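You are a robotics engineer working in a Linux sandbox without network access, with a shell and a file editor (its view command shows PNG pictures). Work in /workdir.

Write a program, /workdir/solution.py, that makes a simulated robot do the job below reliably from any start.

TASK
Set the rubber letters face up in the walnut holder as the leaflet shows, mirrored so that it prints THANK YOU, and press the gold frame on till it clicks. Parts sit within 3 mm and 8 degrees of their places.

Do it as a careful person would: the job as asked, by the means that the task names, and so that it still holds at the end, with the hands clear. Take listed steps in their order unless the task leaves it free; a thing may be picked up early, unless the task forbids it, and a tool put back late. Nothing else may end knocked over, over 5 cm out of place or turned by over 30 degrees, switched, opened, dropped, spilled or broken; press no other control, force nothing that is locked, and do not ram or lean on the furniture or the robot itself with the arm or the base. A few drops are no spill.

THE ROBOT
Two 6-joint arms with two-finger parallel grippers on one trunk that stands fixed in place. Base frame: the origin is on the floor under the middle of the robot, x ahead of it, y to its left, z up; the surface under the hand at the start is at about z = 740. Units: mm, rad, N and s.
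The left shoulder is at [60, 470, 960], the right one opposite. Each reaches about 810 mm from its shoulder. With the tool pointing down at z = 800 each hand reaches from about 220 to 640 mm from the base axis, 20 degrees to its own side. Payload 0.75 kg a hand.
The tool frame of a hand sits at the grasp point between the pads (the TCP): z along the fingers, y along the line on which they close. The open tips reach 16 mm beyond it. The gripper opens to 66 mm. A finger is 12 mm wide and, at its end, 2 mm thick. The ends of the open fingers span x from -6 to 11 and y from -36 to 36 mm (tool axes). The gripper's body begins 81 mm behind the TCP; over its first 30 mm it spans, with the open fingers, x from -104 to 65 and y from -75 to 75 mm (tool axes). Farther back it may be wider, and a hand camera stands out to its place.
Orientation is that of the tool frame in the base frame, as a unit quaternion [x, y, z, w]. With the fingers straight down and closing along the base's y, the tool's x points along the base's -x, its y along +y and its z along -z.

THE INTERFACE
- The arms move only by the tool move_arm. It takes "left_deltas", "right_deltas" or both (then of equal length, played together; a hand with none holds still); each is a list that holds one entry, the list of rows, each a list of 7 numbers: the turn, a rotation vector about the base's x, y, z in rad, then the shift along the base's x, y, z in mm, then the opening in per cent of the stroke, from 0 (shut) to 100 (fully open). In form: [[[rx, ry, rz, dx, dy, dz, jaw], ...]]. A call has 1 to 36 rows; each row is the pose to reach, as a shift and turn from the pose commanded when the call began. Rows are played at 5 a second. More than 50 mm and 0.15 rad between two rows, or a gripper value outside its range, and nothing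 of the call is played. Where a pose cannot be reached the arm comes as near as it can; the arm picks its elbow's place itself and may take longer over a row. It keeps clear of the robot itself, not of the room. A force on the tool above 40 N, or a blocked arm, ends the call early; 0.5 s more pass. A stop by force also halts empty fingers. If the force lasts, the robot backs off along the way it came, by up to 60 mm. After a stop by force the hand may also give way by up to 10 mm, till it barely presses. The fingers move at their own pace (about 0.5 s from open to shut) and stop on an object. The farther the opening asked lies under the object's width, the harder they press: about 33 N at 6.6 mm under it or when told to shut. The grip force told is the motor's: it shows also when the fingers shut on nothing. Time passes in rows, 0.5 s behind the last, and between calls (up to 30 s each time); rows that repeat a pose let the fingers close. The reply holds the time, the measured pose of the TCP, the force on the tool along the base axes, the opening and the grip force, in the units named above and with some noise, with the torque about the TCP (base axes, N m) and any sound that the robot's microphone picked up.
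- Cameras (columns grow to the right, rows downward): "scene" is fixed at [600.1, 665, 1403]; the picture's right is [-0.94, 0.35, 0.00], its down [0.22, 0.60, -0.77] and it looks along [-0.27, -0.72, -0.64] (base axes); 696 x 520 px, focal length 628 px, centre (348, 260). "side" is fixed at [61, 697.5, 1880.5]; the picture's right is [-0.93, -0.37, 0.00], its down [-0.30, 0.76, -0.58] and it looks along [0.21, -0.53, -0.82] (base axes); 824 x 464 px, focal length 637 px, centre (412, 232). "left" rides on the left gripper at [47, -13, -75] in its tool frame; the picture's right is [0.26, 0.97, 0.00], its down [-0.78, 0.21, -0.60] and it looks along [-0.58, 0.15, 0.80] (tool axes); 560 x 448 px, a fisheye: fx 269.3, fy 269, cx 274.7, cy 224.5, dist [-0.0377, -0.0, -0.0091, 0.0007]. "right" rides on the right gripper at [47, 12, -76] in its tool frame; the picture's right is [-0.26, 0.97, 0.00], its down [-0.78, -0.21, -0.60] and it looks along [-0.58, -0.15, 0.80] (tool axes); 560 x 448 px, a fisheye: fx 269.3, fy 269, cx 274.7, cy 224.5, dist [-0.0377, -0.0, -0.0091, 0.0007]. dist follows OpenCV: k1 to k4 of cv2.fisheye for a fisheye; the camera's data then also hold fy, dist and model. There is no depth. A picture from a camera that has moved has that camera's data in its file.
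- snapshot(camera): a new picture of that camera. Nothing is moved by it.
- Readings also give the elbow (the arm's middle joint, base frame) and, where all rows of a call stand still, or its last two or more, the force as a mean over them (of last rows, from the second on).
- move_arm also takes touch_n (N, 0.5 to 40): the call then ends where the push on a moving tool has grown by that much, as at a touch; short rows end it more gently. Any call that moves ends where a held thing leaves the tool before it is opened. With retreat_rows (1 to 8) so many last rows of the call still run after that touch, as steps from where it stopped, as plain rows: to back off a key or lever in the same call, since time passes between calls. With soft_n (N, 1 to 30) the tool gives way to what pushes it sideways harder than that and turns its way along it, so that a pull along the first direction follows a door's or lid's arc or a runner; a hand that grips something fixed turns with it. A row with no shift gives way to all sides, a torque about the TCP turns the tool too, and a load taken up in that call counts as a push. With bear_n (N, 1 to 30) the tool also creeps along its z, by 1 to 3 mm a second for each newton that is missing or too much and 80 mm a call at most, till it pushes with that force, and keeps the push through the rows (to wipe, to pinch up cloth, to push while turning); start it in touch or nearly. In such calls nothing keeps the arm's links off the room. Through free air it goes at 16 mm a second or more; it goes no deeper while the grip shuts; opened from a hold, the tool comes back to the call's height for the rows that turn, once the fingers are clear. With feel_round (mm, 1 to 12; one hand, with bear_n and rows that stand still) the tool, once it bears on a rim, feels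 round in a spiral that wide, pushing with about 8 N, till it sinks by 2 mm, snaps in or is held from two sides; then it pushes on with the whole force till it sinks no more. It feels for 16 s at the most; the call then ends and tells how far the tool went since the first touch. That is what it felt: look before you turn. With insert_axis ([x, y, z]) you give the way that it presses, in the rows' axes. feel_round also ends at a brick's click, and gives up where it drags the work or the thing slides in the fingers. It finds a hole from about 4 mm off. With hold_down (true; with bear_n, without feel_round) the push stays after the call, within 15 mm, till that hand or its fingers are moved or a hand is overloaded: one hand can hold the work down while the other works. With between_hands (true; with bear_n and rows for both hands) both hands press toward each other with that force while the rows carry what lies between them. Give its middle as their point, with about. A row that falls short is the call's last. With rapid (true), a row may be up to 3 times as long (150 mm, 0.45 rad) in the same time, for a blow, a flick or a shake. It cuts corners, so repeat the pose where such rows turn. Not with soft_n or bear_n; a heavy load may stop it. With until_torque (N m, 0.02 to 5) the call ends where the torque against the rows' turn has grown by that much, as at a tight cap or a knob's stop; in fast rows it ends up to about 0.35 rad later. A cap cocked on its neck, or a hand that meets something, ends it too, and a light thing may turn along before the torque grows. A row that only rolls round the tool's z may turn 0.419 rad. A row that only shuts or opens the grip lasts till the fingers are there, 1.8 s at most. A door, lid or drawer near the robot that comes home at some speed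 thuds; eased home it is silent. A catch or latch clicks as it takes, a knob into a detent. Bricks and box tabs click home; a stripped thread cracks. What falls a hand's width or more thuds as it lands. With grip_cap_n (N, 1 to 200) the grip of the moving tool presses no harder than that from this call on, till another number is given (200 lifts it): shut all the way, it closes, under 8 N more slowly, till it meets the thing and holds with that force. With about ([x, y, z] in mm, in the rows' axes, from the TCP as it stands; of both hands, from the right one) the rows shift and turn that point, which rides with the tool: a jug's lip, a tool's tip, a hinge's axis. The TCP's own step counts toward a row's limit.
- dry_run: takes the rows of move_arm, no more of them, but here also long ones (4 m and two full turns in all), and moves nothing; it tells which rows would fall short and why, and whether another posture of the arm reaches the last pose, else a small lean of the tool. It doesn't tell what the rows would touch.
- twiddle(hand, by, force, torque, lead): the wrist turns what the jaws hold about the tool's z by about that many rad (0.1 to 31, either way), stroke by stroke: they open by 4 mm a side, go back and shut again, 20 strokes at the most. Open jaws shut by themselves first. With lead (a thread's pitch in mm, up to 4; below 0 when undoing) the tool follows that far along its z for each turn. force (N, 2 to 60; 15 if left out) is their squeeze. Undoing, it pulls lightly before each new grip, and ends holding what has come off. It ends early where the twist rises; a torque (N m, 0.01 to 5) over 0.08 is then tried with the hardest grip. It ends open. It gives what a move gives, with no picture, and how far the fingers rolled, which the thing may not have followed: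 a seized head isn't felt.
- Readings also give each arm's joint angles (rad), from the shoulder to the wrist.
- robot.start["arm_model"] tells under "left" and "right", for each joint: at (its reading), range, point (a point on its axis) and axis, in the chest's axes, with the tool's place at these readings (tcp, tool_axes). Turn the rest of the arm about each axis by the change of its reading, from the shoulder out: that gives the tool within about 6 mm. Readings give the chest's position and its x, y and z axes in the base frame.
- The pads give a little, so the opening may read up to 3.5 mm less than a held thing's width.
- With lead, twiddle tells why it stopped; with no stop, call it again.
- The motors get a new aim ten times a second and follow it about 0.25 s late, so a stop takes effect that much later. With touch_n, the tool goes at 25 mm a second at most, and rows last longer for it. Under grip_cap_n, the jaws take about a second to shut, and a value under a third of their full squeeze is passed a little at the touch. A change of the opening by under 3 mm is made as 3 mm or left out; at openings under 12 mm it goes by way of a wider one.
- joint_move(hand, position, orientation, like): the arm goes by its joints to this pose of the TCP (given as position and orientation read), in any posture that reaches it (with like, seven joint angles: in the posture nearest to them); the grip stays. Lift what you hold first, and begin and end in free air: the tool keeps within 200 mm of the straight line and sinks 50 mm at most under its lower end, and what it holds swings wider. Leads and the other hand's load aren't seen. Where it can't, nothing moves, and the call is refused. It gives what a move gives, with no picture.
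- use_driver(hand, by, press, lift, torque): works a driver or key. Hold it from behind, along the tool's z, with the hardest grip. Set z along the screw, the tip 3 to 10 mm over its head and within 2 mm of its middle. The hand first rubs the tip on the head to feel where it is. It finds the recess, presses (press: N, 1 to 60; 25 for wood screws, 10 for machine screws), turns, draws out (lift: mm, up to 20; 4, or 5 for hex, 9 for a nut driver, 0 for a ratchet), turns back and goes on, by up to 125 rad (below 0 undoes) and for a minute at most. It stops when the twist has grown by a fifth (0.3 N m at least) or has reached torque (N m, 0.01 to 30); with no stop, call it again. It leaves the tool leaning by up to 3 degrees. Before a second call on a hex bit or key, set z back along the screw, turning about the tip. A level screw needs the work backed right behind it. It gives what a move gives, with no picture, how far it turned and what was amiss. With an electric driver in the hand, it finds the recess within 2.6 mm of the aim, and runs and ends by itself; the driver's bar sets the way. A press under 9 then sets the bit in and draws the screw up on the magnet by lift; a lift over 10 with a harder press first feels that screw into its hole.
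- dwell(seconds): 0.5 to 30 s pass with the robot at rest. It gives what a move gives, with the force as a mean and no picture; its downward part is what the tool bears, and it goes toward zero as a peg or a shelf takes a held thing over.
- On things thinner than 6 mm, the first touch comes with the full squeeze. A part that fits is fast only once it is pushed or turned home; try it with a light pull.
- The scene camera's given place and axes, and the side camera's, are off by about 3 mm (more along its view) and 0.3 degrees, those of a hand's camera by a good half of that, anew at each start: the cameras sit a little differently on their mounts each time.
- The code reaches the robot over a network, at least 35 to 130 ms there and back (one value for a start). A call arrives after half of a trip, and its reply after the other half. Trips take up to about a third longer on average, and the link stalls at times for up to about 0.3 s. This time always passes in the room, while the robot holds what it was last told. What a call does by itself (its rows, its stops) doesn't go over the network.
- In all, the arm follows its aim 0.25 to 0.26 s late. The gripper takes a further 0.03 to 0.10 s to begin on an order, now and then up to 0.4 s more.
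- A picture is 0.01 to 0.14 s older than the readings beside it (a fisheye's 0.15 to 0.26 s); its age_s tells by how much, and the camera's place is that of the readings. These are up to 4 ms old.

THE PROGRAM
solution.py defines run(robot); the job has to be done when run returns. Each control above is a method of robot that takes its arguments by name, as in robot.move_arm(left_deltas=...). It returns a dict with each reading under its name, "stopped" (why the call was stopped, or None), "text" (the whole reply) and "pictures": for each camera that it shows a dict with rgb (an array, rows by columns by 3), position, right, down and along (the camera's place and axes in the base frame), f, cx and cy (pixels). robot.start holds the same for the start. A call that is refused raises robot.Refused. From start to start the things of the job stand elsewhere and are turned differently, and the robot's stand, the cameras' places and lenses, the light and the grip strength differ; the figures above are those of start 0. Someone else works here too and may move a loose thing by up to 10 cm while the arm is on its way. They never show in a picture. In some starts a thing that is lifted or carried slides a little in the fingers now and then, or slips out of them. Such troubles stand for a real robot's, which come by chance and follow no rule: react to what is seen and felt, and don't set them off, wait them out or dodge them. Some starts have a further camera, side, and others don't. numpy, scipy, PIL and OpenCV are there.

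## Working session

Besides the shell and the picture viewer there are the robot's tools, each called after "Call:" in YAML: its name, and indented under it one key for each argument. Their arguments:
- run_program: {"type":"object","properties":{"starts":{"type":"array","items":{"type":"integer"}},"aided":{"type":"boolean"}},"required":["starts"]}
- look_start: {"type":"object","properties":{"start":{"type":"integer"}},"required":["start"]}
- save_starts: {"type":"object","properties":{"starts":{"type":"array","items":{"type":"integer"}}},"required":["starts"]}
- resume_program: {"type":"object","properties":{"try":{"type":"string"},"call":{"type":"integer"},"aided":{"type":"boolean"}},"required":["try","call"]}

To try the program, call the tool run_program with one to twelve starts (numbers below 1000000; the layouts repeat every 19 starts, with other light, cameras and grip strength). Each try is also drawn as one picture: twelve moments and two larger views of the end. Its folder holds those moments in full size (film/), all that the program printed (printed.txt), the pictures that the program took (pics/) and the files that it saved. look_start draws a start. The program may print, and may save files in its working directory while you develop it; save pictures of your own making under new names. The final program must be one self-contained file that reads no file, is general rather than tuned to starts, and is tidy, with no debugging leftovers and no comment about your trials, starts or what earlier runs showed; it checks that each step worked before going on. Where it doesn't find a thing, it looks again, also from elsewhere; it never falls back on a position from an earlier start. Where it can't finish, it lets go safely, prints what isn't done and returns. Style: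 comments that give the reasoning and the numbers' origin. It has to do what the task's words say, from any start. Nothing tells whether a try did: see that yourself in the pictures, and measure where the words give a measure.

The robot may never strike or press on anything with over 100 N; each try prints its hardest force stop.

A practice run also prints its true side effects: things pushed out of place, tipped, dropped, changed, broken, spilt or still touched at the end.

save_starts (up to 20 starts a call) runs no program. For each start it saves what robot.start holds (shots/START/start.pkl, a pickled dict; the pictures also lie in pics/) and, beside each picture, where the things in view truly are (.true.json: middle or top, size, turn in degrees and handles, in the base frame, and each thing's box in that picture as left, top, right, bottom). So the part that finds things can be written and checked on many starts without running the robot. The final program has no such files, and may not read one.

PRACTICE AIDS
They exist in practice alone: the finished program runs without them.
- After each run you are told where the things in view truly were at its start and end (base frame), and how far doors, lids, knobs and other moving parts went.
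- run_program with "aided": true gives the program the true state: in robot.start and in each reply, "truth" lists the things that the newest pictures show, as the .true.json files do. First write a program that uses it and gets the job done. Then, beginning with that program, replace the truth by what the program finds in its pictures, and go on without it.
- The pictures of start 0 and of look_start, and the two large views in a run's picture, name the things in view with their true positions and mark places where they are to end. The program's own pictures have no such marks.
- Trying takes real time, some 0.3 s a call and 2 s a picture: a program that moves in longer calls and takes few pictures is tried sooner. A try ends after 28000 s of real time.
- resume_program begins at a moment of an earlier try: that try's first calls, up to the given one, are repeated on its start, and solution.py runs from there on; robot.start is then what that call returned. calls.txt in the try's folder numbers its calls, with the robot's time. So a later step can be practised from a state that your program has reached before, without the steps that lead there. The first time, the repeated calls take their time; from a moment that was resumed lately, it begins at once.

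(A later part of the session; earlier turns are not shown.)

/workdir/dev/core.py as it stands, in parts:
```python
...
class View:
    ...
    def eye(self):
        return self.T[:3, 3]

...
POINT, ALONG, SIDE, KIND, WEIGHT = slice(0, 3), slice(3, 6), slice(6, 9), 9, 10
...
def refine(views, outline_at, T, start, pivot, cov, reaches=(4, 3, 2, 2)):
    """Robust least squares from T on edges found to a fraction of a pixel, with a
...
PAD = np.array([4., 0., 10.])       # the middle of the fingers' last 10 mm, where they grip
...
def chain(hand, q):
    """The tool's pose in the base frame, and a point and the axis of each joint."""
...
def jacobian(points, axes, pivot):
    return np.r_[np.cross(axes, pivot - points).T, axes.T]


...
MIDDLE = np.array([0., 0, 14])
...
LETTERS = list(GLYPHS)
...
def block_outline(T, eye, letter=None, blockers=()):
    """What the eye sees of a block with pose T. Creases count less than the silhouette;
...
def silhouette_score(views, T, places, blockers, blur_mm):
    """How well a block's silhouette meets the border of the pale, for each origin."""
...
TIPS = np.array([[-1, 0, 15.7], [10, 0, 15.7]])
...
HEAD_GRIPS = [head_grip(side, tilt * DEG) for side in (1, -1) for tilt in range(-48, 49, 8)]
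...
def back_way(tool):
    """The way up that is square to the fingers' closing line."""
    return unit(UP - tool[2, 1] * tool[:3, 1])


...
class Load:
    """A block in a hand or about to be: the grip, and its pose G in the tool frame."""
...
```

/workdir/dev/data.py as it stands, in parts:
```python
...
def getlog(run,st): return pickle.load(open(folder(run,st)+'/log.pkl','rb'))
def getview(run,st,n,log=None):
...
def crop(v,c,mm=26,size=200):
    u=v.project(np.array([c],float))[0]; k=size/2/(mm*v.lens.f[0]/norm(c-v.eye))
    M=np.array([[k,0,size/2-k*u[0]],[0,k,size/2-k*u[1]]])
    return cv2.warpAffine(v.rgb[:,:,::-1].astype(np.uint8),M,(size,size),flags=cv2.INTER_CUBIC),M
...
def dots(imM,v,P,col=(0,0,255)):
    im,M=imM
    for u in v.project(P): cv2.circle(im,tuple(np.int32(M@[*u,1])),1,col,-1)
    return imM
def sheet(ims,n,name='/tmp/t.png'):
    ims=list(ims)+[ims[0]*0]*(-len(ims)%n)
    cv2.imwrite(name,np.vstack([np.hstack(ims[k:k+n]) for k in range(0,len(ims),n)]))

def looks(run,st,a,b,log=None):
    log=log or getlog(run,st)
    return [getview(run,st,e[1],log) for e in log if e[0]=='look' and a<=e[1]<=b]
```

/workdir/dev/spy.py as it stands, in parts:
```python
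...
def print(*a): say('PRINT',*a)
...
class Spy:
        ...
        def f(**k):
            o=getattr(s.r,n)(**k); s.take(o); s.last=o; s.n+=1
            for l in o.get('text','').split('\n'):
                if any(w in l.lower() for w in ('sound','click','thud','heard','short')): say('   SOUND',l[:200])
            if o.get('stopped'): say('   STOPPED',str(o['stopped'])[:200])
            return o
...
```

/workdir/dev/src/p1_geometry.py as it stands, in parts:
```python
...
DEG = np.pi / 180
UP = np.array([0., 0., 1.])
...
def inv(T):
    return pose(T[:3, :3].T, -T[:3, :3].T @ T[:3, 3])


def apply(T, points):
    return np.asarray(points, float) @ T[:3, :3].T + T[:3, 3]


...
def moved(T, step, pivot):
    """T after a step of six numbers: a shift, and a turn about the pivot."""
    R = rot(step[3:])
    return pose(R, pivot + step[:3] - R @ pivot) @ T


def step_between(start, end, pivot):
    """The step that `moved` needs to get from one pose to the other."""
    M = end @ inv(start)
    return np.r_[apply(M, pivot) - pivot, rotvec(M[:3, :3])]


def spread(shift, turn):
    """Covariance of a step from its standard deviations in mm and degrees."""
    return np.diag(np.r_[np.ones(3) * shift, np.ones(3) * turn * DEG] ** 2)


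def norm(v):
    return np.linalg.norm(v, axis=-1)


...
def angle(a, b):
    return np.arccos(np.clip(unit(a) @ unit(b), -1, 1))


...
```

View /tmp/t.png

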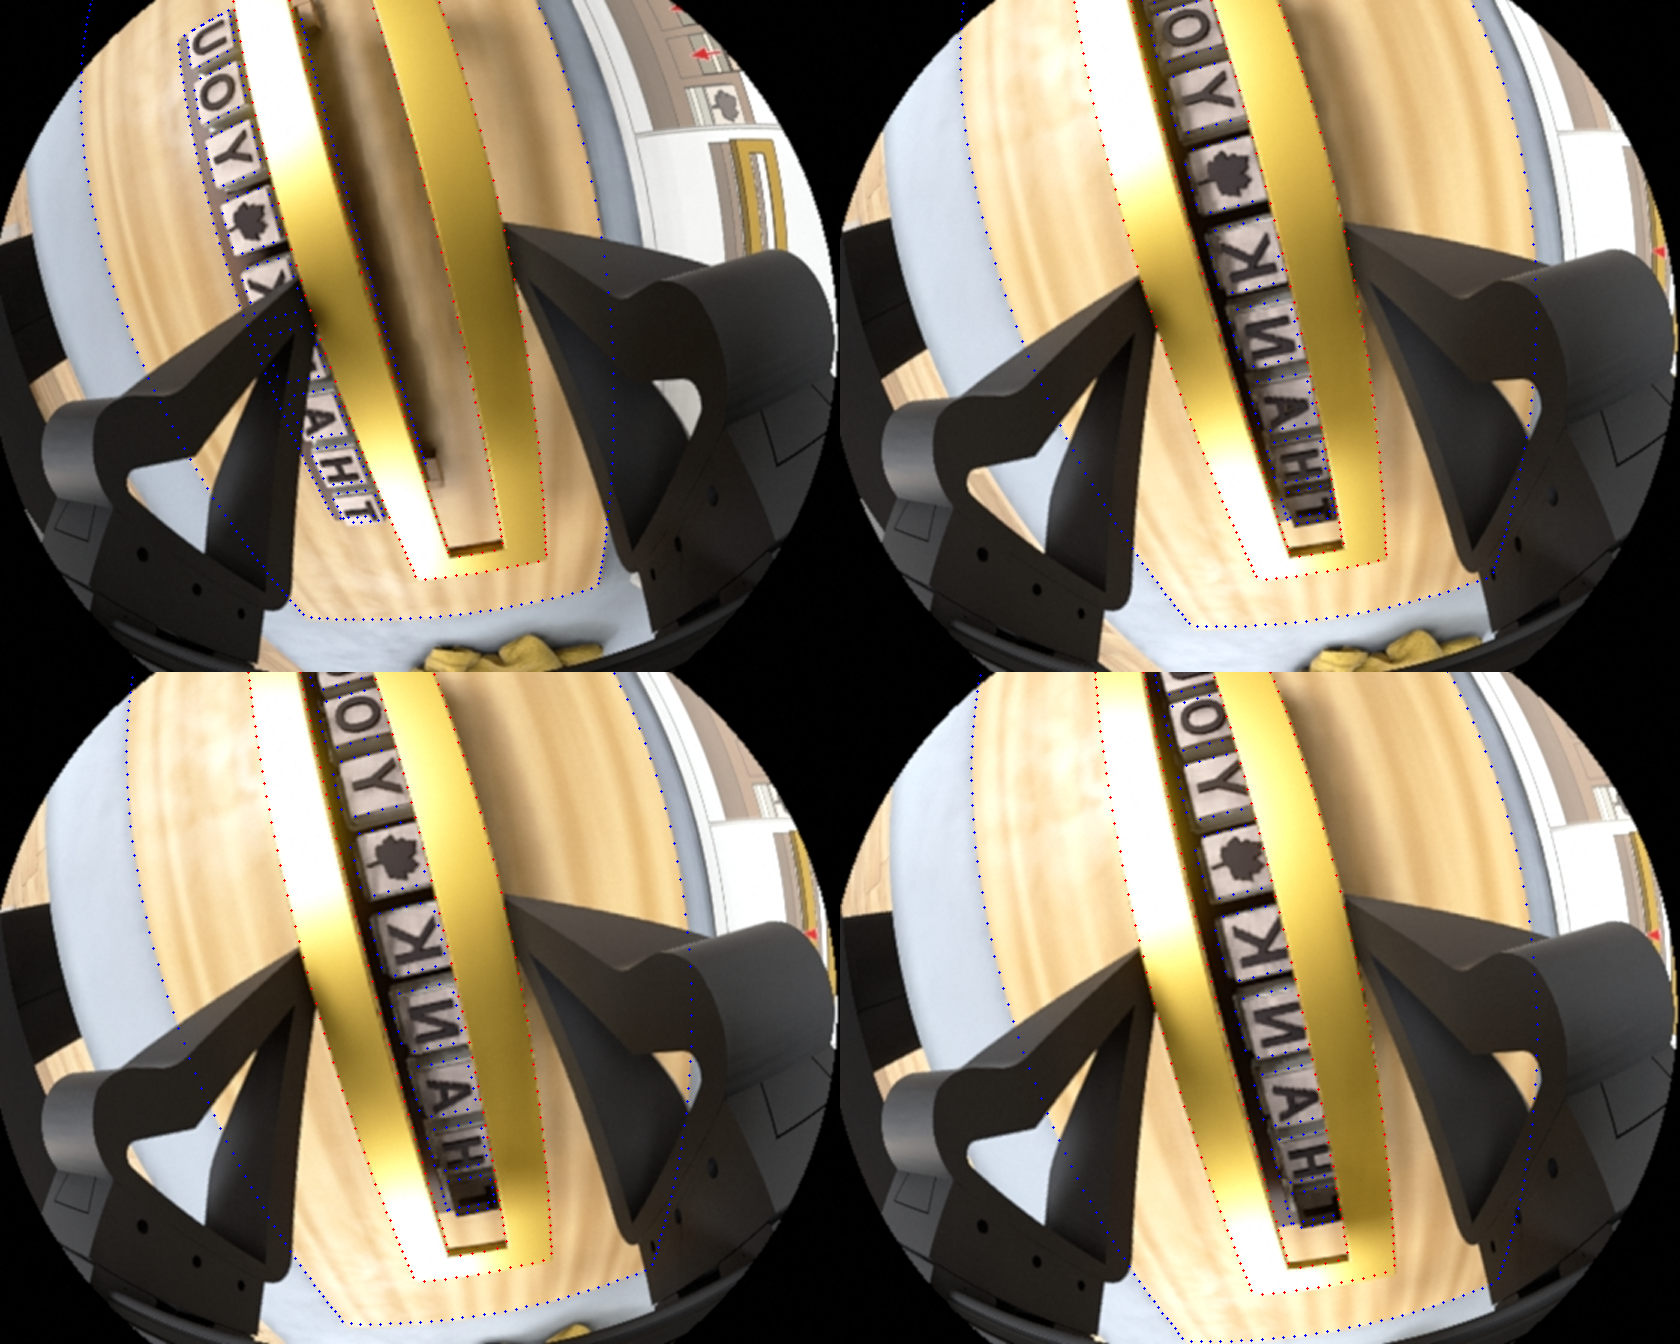

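```bash
cd /workdir/dev; cat > t1.py <<'E'
from data import *
for st,a,b in ((16,339,346),(0,359,365),(2,345,352),(6,289,296),(9,314,320)):
  log=getlog('015',st); print('start',st)
  for e in log:
    if e[0]=='play' and a<=e[1]<=b:
        T=e[7]; tips=apply(T,TIPS); tip=tips[tips[:,2].argmin()]
        Ta=chain(e[2],e[5])[0]; Tq=chain(e[2],e[6])[0]
        print(e[1],e[2][0],'tip',tip.round(1),'tilt %.0f'%(np.arccos(-T[2,2])/DEG),'F',e[8],'aim-q',(Ta-Tq)[:3,3].round(1),'q',e[6].round(2))
E
python3 t1.py; grep -E "^ *3(39|4[0-6])[ .:]" ../runs/015_start16/calls.txt | cut -c1-250
```

```text
start 16
339 r tip [  0.5 -63.   68.2] tilt 33 F [10.2, 6.7, -4.4] aim-q [ 2.9  5.  26.5] q [0.6  0.68 1.49 0.72 0.71 1.65]
340 r tip [-0.4 -2.2 73.5] tilt 16 F [-14.4, -13.6, 0.7] aim-q [2.1 5.6 9.6] q [0.76 0.92 0.89 0.24 1.14 2.25]
342 r tip [-0.3 -0.9 51.2] tilt 16 F [-13.1, -13.0, 3.5] aim-q [3.9 4.6 8.9] q [0.76 0.97 0.88 0.24 1.11 2.24]
343 r tip [ 2.8  2.6 50.2] tilt 17 F [3.9, 1.0, 18.5] aim-q [-0.6 -1.4 -9. ] q [0.76 0.97 0.88 0.25 1.08 2.23]
344 r tip [ 5.3  5.  50.8] tilt 18 F [-13.1, -14.5, 14.7] aim-q [ -1.5   0.1 -11.4] q [0.76 0.97 0.88 0.25 1.07 2.23]
345 r tip [ 6.1  5.5 50.3] tilt 18 F [-2.3, -3.4, 19.7] aim-q [ -5.   -3.  -21.3] q [0.76 0.97 0.89 0.26 1.06 2.23]
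346 r tip [ 1.1 -1.4 75.8] tilt 16 F [-1.4, -2.2, -6.3] aim-q [ 4.5  8.4 37.9] q [0.76 0.93 0.86 0.23 1.16 2.25]
start 0
359 l tip [ 0.1  1.5 66.6] tilt 17 F [-1.8, 1.1, -6.6] aim-q [ 5.9 -7.1 32.7] q [-0.82  0.73  1.31 -0.21  0.87 -2.25]
361 l tip [ 0.7 10.7 73.1] tilt 0 F [-12.0, 14.8, 0.5] aim-q [ 0.9 -3.2  9.2] q [-0.9   0.91  0.91  0.04  1.31  0.67]
363 l tip [ 0.4 -0.5 52.3] tilt 0 F [3.2, -4.1, 4.5] aim-q [-0.2 -1.4  3. ] q [-0.9   0.94  0.93  0.04  1.26  0.67]
364 l tip [ 1.4 10.6 49.8] tilt 0 F [1.5, 0.4, 20.9] aim-q [-0.9 -1.6 -9.6] q [-0.9   0.93  0.95  0.05  1.24  0.67]
365 l tip [-0.1 10.5 75.6] tilt 0 F [-1.4, 2.1, -6.1] aim-q [ 4.7 -7.8 34.6] q [-0.9   0.9   0.92  0.04  1.3   0.67]
start 2
345 r tip [-0.7 -7.2 66.7] tilt 8 F [-0.6, -1.5, -6.4] aim-q [ 7.2  7.  26.8] q [ 0.74  0.63  1.44  0.14  0.98 -0.84]
347 r tip [-0.5  9.8 73.7] tilt 0 F [-2.7, -3.7, 1.7] aim-q [2.8 4.6 7.1] q [0.77 0.68 1.33 0.02 1.14 2.4 ]
349 r tip [-1.2 10.4 50.8] tilt 0 F [1.1, -0.1, 2.6] aim-q [0.5 2.9 3.4] q [0.77 0.72 1.34 0.02 1.09 2.4 ]
350 r tip [ 1.4  1.4 50. ] tilt 1 F [-12.1, -12.9, 17.8] aim-q [ 3.4  2.3 -7.3] q [0.77 0.72 1.34 0.03 1.08 2.39]
351 r tip [ 1.4  1.3 49.3] tilt 1 F [-6.6, -7.0, 28.7] aim-q [ -0.8   0.3 -16.1] q [0.77 0.72 1.34 0.02 1.07 2.39]
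352 r tip [-0.6 -0.2 77. ] tilt 0 F [-1.4, -1.7, -5.7] aim-q [ 6.7  7.3 27. ] q [0.77 0.67 1.33 0.02 1.14 2.4 ]
start 6
289 l tip [-1.6 19.9 62.7] tilt 17 F [-1.2, 1.4, -6.0] aim-q [ 7.2 -8.2 31. ] q [-0.78  0.69  1.38 -0.27  0.86 -2.25]
291 l tip [ 0.1  0.2 74.1] tilt 8 F [-12.0, 13.4, 0.2] aim-q [ 1.6 -3.8  8.1] q [-0.84  0.84  1.03 -0.12  1.18  0.71]
293 l tip [-0.1  0.5 51.8] tilt 8 F [0.9, 0.2, 3.7] aim-q [ 0.3 -2.2  3.4] q [-0.85  0.86  1.06 -0.12  1.11  0.72]
294 l tip [ 1.1 -0.4 50.1] tilt 8 F [-7.4, 12.1, 18.4] aim-q [-0.4 -1.5 -9.7] q [-0.85  0.87  1.06 -0.11  1.1   0.71]
295 l tip [ 3.1 -2.6 49.2] tilt 9 F [2.3, -0.1, 23.6] aim-q [ -1.    1.5 -15. ] q [-0.85  0.87  1.07 -0.12  1.08  0.72]
296 l tip [ 1.  -1.3 80.7] tilt 8 F [-2.9, 2.4, -5.8] aim-q [ 4.3 -6.2 29.2] q [-0.85  0.83  1.04 -0.11  1.17  0.71]
start 9
314 r tip [ -0.5 -19.7  69.3] tilt 7 F [-1.0, -0.2, -6.8] aim-q [ 7.2  7.  29.3] q [0.79 0.68 1.36 0.1  1.   2.33]
315 r tip [-1.2  0.  74.7] tilt 8 F [-10.0, -10.9, 0.9] aim-q [2.9 4.1 6.8] q [0.81 0.71 1.27 0.11 1.04 2.34]
317 r tip [ 0.3  0.2 52.3] tilt 8 F [1.7, 3.0, 4.5] aim-q [1.3 0.3 2.3] q [0.81 0.75 1.28 0.12 1.   2.33]
318 r tip [ 2.3  2.5 50.5] tilt 9 F [-0.1, -1.6, 19.8] aim-q [ -2.2  -0.2 -10.7] q [0.81 0.76 1.28 0.13 0.98 2.32]
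319 r tip [ 3.2  2.8 49.7] tilt 9 F [-1.5, -2.7, 25.2] aim-q [ -2.4  -0.9 -15.9] q [0.8  0.76 1.29 0.12 0.97 2.32]
320 r tip [-1.2 -0.5 74.6] tilt 8 F [-1.1, -1.2, -6.1] aim-q [ 7.   7.8 32.1] q [0.81 0.71 1.27 0.12 1.04 2.34]
339 719.4 s move_arm
340 721.0 s move_arm
341 721.0 s snapshot
342 722.7 s move_arm
343 726.0 s move_arm
344 730.2 s move_arm
345 735.2 s move_arm
346 736.7 s move_arm
```

```bash
cd /workdir/runs; for s in 0 2 6 9 12 16; do d=015_start$s; echo $d $(stat -c %y $d/solution.py | cut -c12-19) $(stat -c %y $d/pics/$(ls -t $d/pics | tail -1) | cut -c12-19) $(stat -c %y $d/log.pkl | cut -c12-19) $(tail -1 $d/calls.txt); done; stat -c %y 014_start4/log.pkl; grep -B14 -A12 -m1 "does not show in the hand" 015_start9/out.txt | cut -c1-170
```

```text
015_start0 00:18:17 00:00:00 00:39:37 373 792.8 s move_arm
015_start2 00:18:58 00:00:00 00:38:31 362 745.3 s move_arm
015_start6 00:19:00 00:00:00 00:36:14 304 613.8 s move_arm
015_start9 00:18:16 00:00:00 00:37:02 328 635.8 s move_arm
015_start12 00:18:12 00:00:00 00:52:01 598 1333.4 s move_arm
015_start16 00:18:18 00:00:00 01:07:38 831 2120.2 s move_arm
23      look right placed 2.8
29      lying [16, 14, 27] [-40. 296.  11.] 0.97 None [-36. 299.  12.] z[0.22, 0.98, -0.0] yaw167
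29 scene 25s views 10 seated [] frame [85.6  0.  10.2] leaflet [170.8 -86.7] doubt [] | K Y H T U leaf O A None:[-36. 299.  12.] z[0.22, 0.98, -0.0] yaw167
29 plan T [ 40. 192.  24.] z[-0.0, 0.0, 1.0] yaw38 1s holds 45 -> left w24 tilts 0 0 cost 0.9 [-92. 100.  24.] z[0.0, 0.0, 1.0] yaw60
35      shut on 22.8
35   picked: calls 6 grip [ 0.4 -0.  -0.1] [-0. -0. -0.] w 22.8
37   load [ 0.6  0.4 -0.7] [ 0.2  0.6 -0.3]
41 plan T [-92. 100.  24.] z[-0.0, 0.0, 1.0] yaw60 0s holds 69 -> right w18 tilts 0 0 cost 0.4 SEAT
47   picked: calls 6 grip [ 0.1 -0.  -1. ] [ 0.   0.1 -0. ] w 16.8
49   load [ 3.6 -0.  -1.2] [ 0.1  7.5 -0.3]
51   load [ 0.2  0.  -0.1] [0.5 0.9 0.2]
57   feed False calls 6 at [ 0.3  1.5 16.4] F [ 0.   2.3 13.1]
60   load [ 0.3  0.2 -0.9] [-0.1 -0.6  0.1]
66   feed False calls 6 at [ 0.7  3.5 16.1] F [ 1.6  3.5 11.8]
69 PRINT Looking again: what was held does not show in the hand.
97      lying [92, 97, 79] [-34. 299.  11.] 1.00 None [-35. 299.  12.] z[0.22, 0.98, 0.01] yaw167
97 scene 13s views 10 seated [] frame [85.6  0.6 10.3] leaflet [170.8 -86.7] doubt [] | H T U Y A K leaf O None:[-35. 299.  12.] z[0.22, 0.98, 0.01] yaw167
97 plan T [-79.  92.  24.] z[0.01, 0.01, 1.0] yaw-30 0s holds 71 -> right w18 tilts 1 0 cost 0.2 SEAT
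103   picked: calls 6 grip [-1.1  0.   0.3] [-0.  -0.2 -0. ] w 17.0
105   load [ 0.2 -0.3 -0.1] [0.9 0.7 0.6]
107   load [-0. -0.  0.] [0.3 0.  0.3]
109   feed True calls 2 at [-0.2 -0.4  6.9] F [2.1 1.4 4.4]
113 plan H [   9. -209.   25.] z[-0.0, 0.0, 1.0] yaw-78 0s holds 44 -> right w18 tilts 0 0 cost 0.1 SEAT
118   picked: calls 5 grip [-0.9 -0.   0.3] [-0.   0.2  0. ] w 16.8
120   load [-0.  -0.4 -0.2] [-0.2  0.3  0.1]
122   load [ 0.1  0.  -0.1] [-0.  -0.1  0.1]
127   feed True calls 5 at [-0.3 -0.9  7.7] F [1.1 1.3 3.3]stat: cannot statx '014_start4/log.pkl': No such file or directory
```

```bash
cd /workdir/dev; cat > t2.py <<'E'
from data import *
# regress joint stiffness from force readings
A=[];b=[]
for st in (0,2,6,9,12,16):
  for e in getlog('015',st):
    if e[0]=='play' and e[5] is not None:
        hand,aim,q,F=e[2],e[5],e[6],np.array(e[8])
        tool,points,axes=chain(hand,q)
        J=jacobian(points,axes,tool[:3,3]); J[:3]/=1000
        M=np.linalg.inv(J.T)[:3]     # force from joint torques
        cols=[-M[:,k]*(aim-q)[k] for k in range(6)]
        for middle,joints in (((points[1]+points[2])/2,2),((points[2]+points[3])/2,3),(points[3]+80*tool[:3,2],6)):
            t=np.zeros(6); t[:joints]=-9.81e-3*jacobian(points,axes,middle)[2,:joints]
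            cols.append(-M@t)
        A.append(np.array(cols).T); b.append(F)
A=np.concatenate(A); b=np.concatenate(b)
w=np.ones(len(b))
for _ in range(5):
    x=np.linalg.lstsq(A*w[:,None],b*w,rcond=None)[0]; r=b-A@x; w=1/np.sqrt(1+(r/1.5)**2)
print(x, np.median(abs(r)), len(b))
E
python3 t2.py
```

```text
[ 53.54  93.97  98.74  19.68 -11.07 -21.06   0.23   0.3    0.14] 1.6056130798376866 4647
```

```bash
cd /workdir/dev; cat > t1.py <<'E'
from data import *
log=getlog('015',9)
ims=[]
for v in looks('015',9,42,69,log):
    t=v.truth['letter t block']
    if v.G is None: T=None; c=apply(v.tool,PAD)
    else: T=v.tool@v.G; c=apply(T,MIDDLE)
    h=[x for k,x in v.truth.items() if 'holder' in k][0]
    print(v.n,np.array(t['centre'])-[*h['centre'][:2],740],t['yaw'],t.get('tilt'),t.get('foot_top_z'),c,v.width)
    im=crop(v,c,36,400)
    if T is not None: dots(im,v,apply(T,block_outline(T,v.eye,'T')[:,POINT]))
    ims.append(im[0])
sheet(ims,3)
for st,a,b in ((16,342,345),(2,349,351),(9,317,319)):
  for e in getlog('015',st):
    if e[0]=='play' and a<=e[1]<=b:
        tool,points,axes=chain(e[2],e[6]); J=jacobian(points,axes,tool[:3,3])
        print(st,e[1],((e[5]-e[6])*1000).round(),'JtF',(J[:3].T@e[8]/1000).round(1),'lever',J[2].round())
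E
python3 t1.py
```

```text
44 [-92.  99.  24.] 60.0 0 [750.0, 778.0] [-93.01 101.35  62.06] 32.0
49 [  0. -92.  71.] -90.0 1 [796.0, 825.0] [  0.62 -91.8   76.32] 16.8
51 [  0. -97.  56.] -90.0 9 [781.0, 812.0] [  0.06 -91.62  62.1 ] 16.8
60 [ -1. -98.  55.] -90.0 14 [779.0, 811.0] [  0.22 -91.23  60.96] 16.8
69 [ -1. -99.  56.] -90.0 19 [780.0, 813.0] [  0.77 -91.2   62.41] 16.8
16 342 [  1.  -5. -17.  -1.  -3.   1.] JtF [ 0.6  0.7  3.9 -0.1  3.5 -0. ] lever [   0. -607. -326.   40.  -34.    0.]
16 343 [-0. 17. -5. -2.  0.  2.] JtF [ -1.4 -11.9  -7.1   0.5  -1.4   0. ] lever [   0. -611. -330.   42.  -38.    0.]
16 344 [  4.  25. -13.  -8.   2.   7.] JtF [-0.  -6.   0.4  0.1  3.2 -0. ] lever [   0. -615. -333.   42.  -41.    0.]
16 345 [  6.  35.  -3. -12.   2.   6.] JtF [ -0.4 -11.5  -5.5   0.6  -0.1  -0. ] lever [   0. -615. -334.   43.  -42.   -0.]
2 349 [ 1. -3. -7.  6.  2. -4.] JtF [-0.4 -1.4 -0.9 -0.1 -0.1 -0. ] lever [   0. -505. -262.    3.    2.    0.]
2 350 [ -0.  18.  -7.  -3. -22.   9.] JtF [-0.3 -6.3  1.3 -0.1  3.5 -0. ] lever [   0. -508. -264.    4.    0.    0.]
2 351 [  2.  32.  -0.  -2. -24.  14.] JtF [ -0.2 -13.1  -4.3   0.    1.9  -0. ] lever [   0. -508. -265.    3.   -1.    0.]
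9 317 [-2. -4.  0.  1. -2.  3.] JtF [ 0.4 -2.9 -2.4  0.3 -0.7  0. ] lever [   0. -540. -291.   18.  -21.    0.]
9 318 [  3.  18.   4.   0. -13.   7.] JtF [ -0.5 -10.5  -5.4   0.2  -0.2  -0. ] lever [   0. -542. -293.   18.  -24.   -0.]
9 319 [  3.  30.   0.  -2. -14.   6.] JtF [ -0.4 -13.2  -6.4   0.3  -0.1  -0. ] lever [   0. -543. -294.   18.  -25.   -0.]
```

View /tmp/t.png

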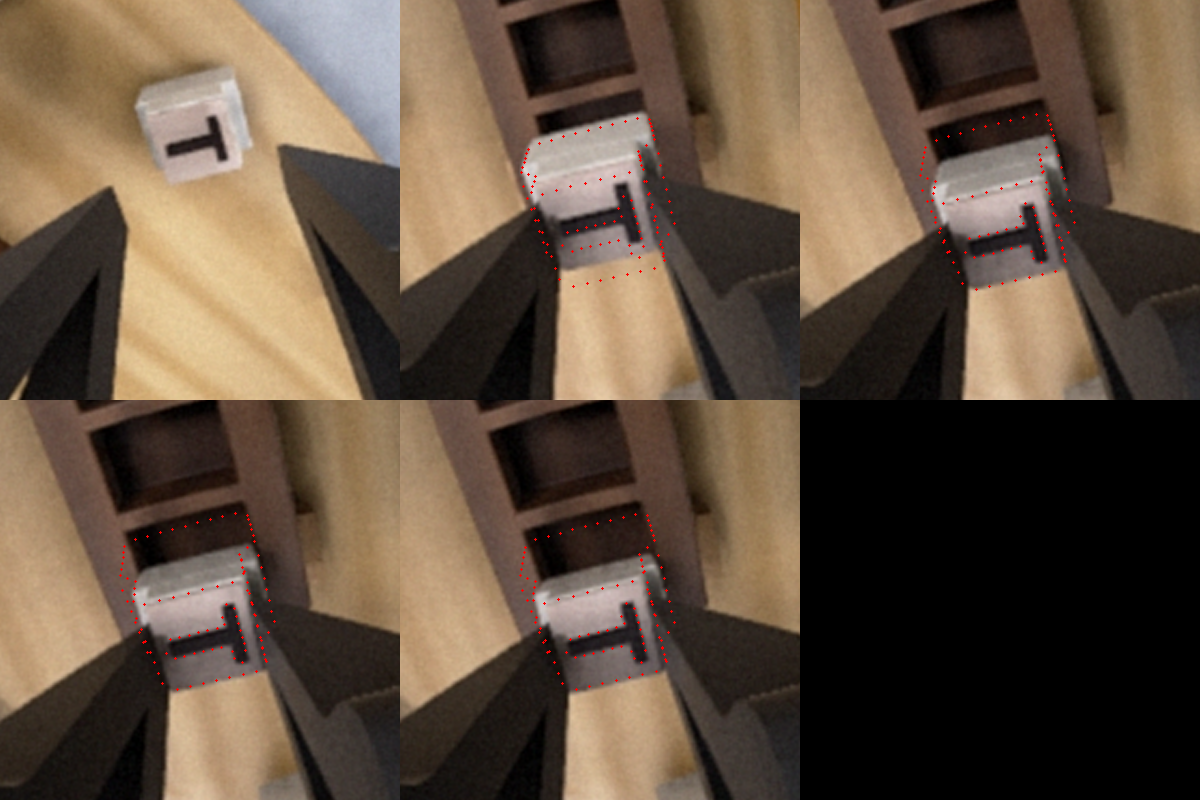

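```bash
cd /workdir/dev; cat > t3.py <<'E'
from data import *
NAMES=dict(zip(LETTERS,['letter t block','letter h block','letter a block','letter n block','letter k block','maple leaf block','letter y block','letter o block','letter u block']))
import sys
rows=[]
for st in (9,0,2,6,12,16):
  log=getlog('015',st)
  for e in log:
    if e[0]!='look' or e[8] is None or e[5]>30: continue
    v=getview('015',st,e[1],log)
    h=[x for k,x in v.truth.items() if 'holder' in k][0]
    tool=v.tool; start=tool@v.G; c=apply(start,MIDDLE)
    letter=min(LETTERS,key=lambda l:norm(np.array(v.truth[NAMES[l]]['centre'])-[*h['centre'][:2],740]-c))
    t=v.truth[NAMES[letter]]; tc=np.array(t['centre'])-[*h['centre'][:2],740]
    load=Load(HEAD_GRIPS[0],letter)
    pivot, axes = apply(tool, PAD), np.kron(np.eye(2), tool[:3, :3])
    cov = axes @ spread([1.5, 0.7, 1.5], [1.5, 3, 1.5]) @ axes.T
    fits=[]
    for d,a in ((0,0),(3,0),(6,0),(-3,0),(0,10),(0,-10),(5,10),(5,-10)):
        T=moved(start,np.r_[-d*back_way(tool),tool[:3,1]*a*DEG],pivot)
        fits.append(refine([v],load.outline,T,T,pivot,cov))
    k=int(np.argmax([f.share for f in fits]))
    e0=apply(fits[0].T,MIDDLE)-tc; ek=apply(fits[k].T,MIDDLE)-tc
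    rows.append((fits[0].share,fits[k].share,*e0,*ek))
    if fits[0].share<0.6 or fits[k].share>fits[0].share+0.04 or norm(e0)>3: print(st,e[1],letter,np.array([f.share for f in fits]),k,e0.round(1),ek.round(1),'tilt',t.get('tilt'),round(angle(fits[k].T[:3,2],UP)/DEG))
rows=np.array(rows); print(len(rows)); print(np.percentile(rows,[5,25,50,75,95],axis=0))
E
python3 t3.py
```

```text
9 49 T [0.4  0.75 0.79 0.25 0.31 0.31 0.44 0.49] 2 [0.6 0.7 4.1] [ 0.2 -0.  -0.4] tilt 1 1
9 51 T [0.46 0.41 0.33 0.32 0.48 0.55 0.47 0.35] 5 [0.  5.7 6.3] [-0.1  2.8  5.9] tilt 9 11
9 60 T [0.54 0.39 0.43 0.27 0.49 0.41 0.43 0.34] 0 [1.4 7.1 6.7] [1.4 7.1 6.7] tilt 14 1
9 69 T [0.39 0.4  0.43 0.35 0.45 0.54 0.46 0.34] 5 [1.5 7.6 6.2] [1.7 5.1 5.4] tilt 19 10
0 52 A [0.55 0.41 0.39 0.59 0.52 0.36 0.33 0.36] 3 [-0.3 -0.2  0.4] [-0.3 -0.2  0.8] tilt 90 91
0 100 A [0.32 0.64 0.61 0.16 0.58 0.41 0.53 0.4 ] 1 [-1.3  1.  -1.8] [-1.4  0.2 -3.4] tilt 9 11
0 111 T [0.42 0.38 0.8  0.37 0.33 0.19 0.53 0.44] 2 [-1.6 -0.7  3.6] [-0.8  0.1 -2.4] tilt 9 9
0 253 leaf [0.72 0.43 0.32 0.77 0.42 0.37 0.29 0.42] 3 [-0.1  0.6  1. ] [-0.3  1.1  2.1] tilt 1 1
0 293 O [0.59 0.45 0.33 0.63 0.61 0.41 0.42 0.4 ] 3 [-0.3 -0.3  1.4] [-0.4 -0.6  5.4] tilt 1 1
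2 85 T [0.72 0.26 0.35 0.78 0.33 0.45 0.18 0.38] 3 [ 0.1 -0.  -0.2] [ 0.  -0.6  2.2] tilt 1 4
2 210 Y [0.55 0.3  0.28 0.67 0.39 0.28 0.25 0.39] 3 [2.  2.3 2. ] [1.1 0.4 0.9] tilt 1 1
2 212 Y [0.48 0.28 0.31 0.42 0.36 0.67 0.38 0.27] 5 [1.8 1.9 2.2] [1.  0.6 1.9] tilt 5 6
2 221 Y [0.59 0.41 0.44 0.53 0.38 0.62 0.33 0.34] 5 [2.1 2.7 2.7] [2.2 2.9 4. ] tilt 4 6
16 78 T [0.75 0.82 0.74 0.63 0.57 0.61 0.59 0.42] 1 [-0.7 -0.1 -0. ] [-0.4 -0.3 -1.9] tilt 10 11
16 108 A [0.59 0.59 0.47 0.52 0.56 0.47 0.4  0.39] 0 [ 0.1 -0.5  0.8] [ 0.1 -0.5  0.8] tilt 9 9
16 304 U [0.66 0.51 0.39 0.77 0.47 0.31 0.45 0.42] 3 [-0.8  1.3  1. ] [-0.8  1.1  2. ] tilt 0 0
129
[[ 0.54  0.62 -0.91 -0.98 -0.5  -0.85 -0.98 -0.83]
 [ 0.69  0.69 -0.31 -0.39 -0.   -0.34 -0.39 -0.07]
 [ 0.73  0.74  0.06 -0.11  0.62  0.02 -0.11  0.58]
 [ 0.78  0.79  0.46  0.24  1.2   0.46  0.24  1.2 ]
 [ 0.87  0.87  1.07  1.68  2.18  1.06  1.06  2.13]]
```

```bash
cd /workdir/dev; cat > t3.py <<'E'
from data import *
NAMES=dict(zip(LETTERS,['letter t block','letter h block','letter a block','letter n block','letter k block','maple leaf block','letter y block','letter o block','letter u block']))
import sys,time
out=[]
for st in (9,0,2,6,12,16):
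  log=getlog('015',st)
  for e in log:
    if e[0]!='look' or e[8] is None or e[5]>30: continue
    v=getview('015',st,e[1],log)
    h=[x for k,x in v.truth.items() if 'holder' in k][0]
    tool=v.tool; start=tool@v.G; c=apply(start,MIDDLE)
    letter=min(LETTERS,key=lambda l:norm(np.array(v.truth[NAMES[l]]['centre'])-[*h['centre'][:2],740]-c))
    t=v.truth[NAMES[letter]]; tc=np.array(t['centre'])-[*h['centre'][:2],740]
    load=Load(HEAD_GRIPS[0],letter if start[2,2]>.8 else None)
    pivot, axes = apply(tool, PAD), np.kron(np.eye(2), tool[:3, :3])
    cov = axes @ spread([1.5, 0.7, 1.5], [1.5, 3, 1.5]) @ axes.T
    rows=[]
    up=back_way(tool); fw=np.cross(tool[:3,1],up)
    for d in (0,3,6,9,-3):
      for s in (0,3,-3):
        for a in (0,9,-9):
          T=moved(start,np.r_[-d*up+s*fw,tool[:3,1]*a*DEG],pivot)
          f=refine([v],load.outline,T,T,pivot,cov)
          sil=silhouette_score([v],f.T,f.T[None,:3,3],(),0.5)[0]
          stp=step_between(start,f.T,pivot)
          rows.append([d,s,a,f.share,sil,-stp[:3]@up,stp[:3]@fw,stp[3:]@tool[:3,1]/DEG,*(apply(f.T,MIDDLE)-tc),angle(f.T[:3,2],UP)/DEG-t.get('tilt',0)])
    out.append((st,e[1],letter,np.array(rows)))
pickle.dump(out,open('/tmp/loads.pkl','wb'))
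E
python3 t3.py; cat > t4.py <<'E'
from data import *
out=pickle.load(open('/tmp/loads.pkl','rb'))
def ev(ws,pr,pd,pu,ps,sel=lambda r:np.ones(len(r),bool),show=False):
    E=[]
    for st,n,l,r in out:
        if (st,n) in ((9,51),(9,60),(9,69),(2,212),(2,221)): continue
        r=r[sel(r)]
        sc=r[:,3]+ws*r[:,4]-pr*abs(r[:,7])-pd*np.maximum(r[:,5],0)-pu*np.maximum(-r[:,5],0)-ps*abs(r[:,6])
        b=r[sc.argmax()]; E.append([norm(b[8:10]),abs(b[10]-.6),abs(b[11])])
        if show and (E[-1][0]>1.8 or E[-1][1]>2 or E[-1][2]>3 or b[5]>2.5): print(st,n,l,b.round(2))
    E=np.array(E); return (E**2).mean(0)**.5,(E>[2,2.5,3]).sum(0)
print(ev(0,0,0,0,0,lambda r:(r[:,:3]==0).all(1)))
for ws in (0,.5,1):
  for p in (0,.5,1,2):
    print(ws,p,ev(ws,.01*p,.01*p,.03*p,.02*p))
print(ev(.5,.01,.01,.03,.02,show=True))
E
python3 t4.py
```

```text
(array([0.87, 0.83, 0.92]), array([3, 2, 3]))
0 0 (array([1.01, 1.27, 2.02]), array([7, 9, 6]))
0 0.5 (array([0.89, 0.92, 1.28]), array([5, 4, 3]))
0 1 (array([0.81, 0.79, 0.68]), array([2, 2, 0]))
0 2 (array([0.81, 0.78, 0.68]), array([2, 2, 0]))
0.5 0 (array([0.97, 1.21, 2.  ]), array([6, 8, 7]))
0.5 0.5 (array([0.87, 0.89, 1.21]), array([5, 4, 2]))
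0.5 1 (array([0.81, 0.79, 0.68]), array([2, 2, 0]))
0.5 2 (array([0.81, 0.78, 0.68]), array([2, 2, 0]))
1 0 (array([0.94, 1.14, 1.68]), array([6, 6, 4]))
1 0.5 (array([0.91, 0.96, 1.23]), array([5, 5, 3]))
1 1 (array([0.81, 0.82, 0.74]), array([2, 2, 1]))
1 2 (array([0.81, 0.78, 0.68]), array([2, 2, 0]))
9 49 T [ 6.    0.    0.    0.79  0.31  5.77  0.12 -0.67  0.21 -0.04 -0.45 -0.34]
9 164 N [ 0.    0.    0.    0.74  0.26 -0.01 -1.02 -0.44 -2.09 -0.51  0.88 -1.4 ]
0 111 T [ 6.    0.    0.    0.8   0.16  5.94  1.23 -0.02 -0.77  0.08 -2.42 -0.09]
2 272 O [ 0.    0.    0.    0.72  0.07  0.46  0.35 -0.45  0.08  1.98  0.14  0.36]
16 78 T [ 3.    0.    0.    0.82  0.16  2.69 -0.01 -2.01 -0.43 -0.34 -1.93  1.04]
16 136 H [ 0.    0.    0.    0.77  0.23 -0.38 -0.98 -2.42 -2.41 -0.44  0.34 -1.12]
(array([0.81, 0.79, 0.68]), array([2, 2, 0]))
```

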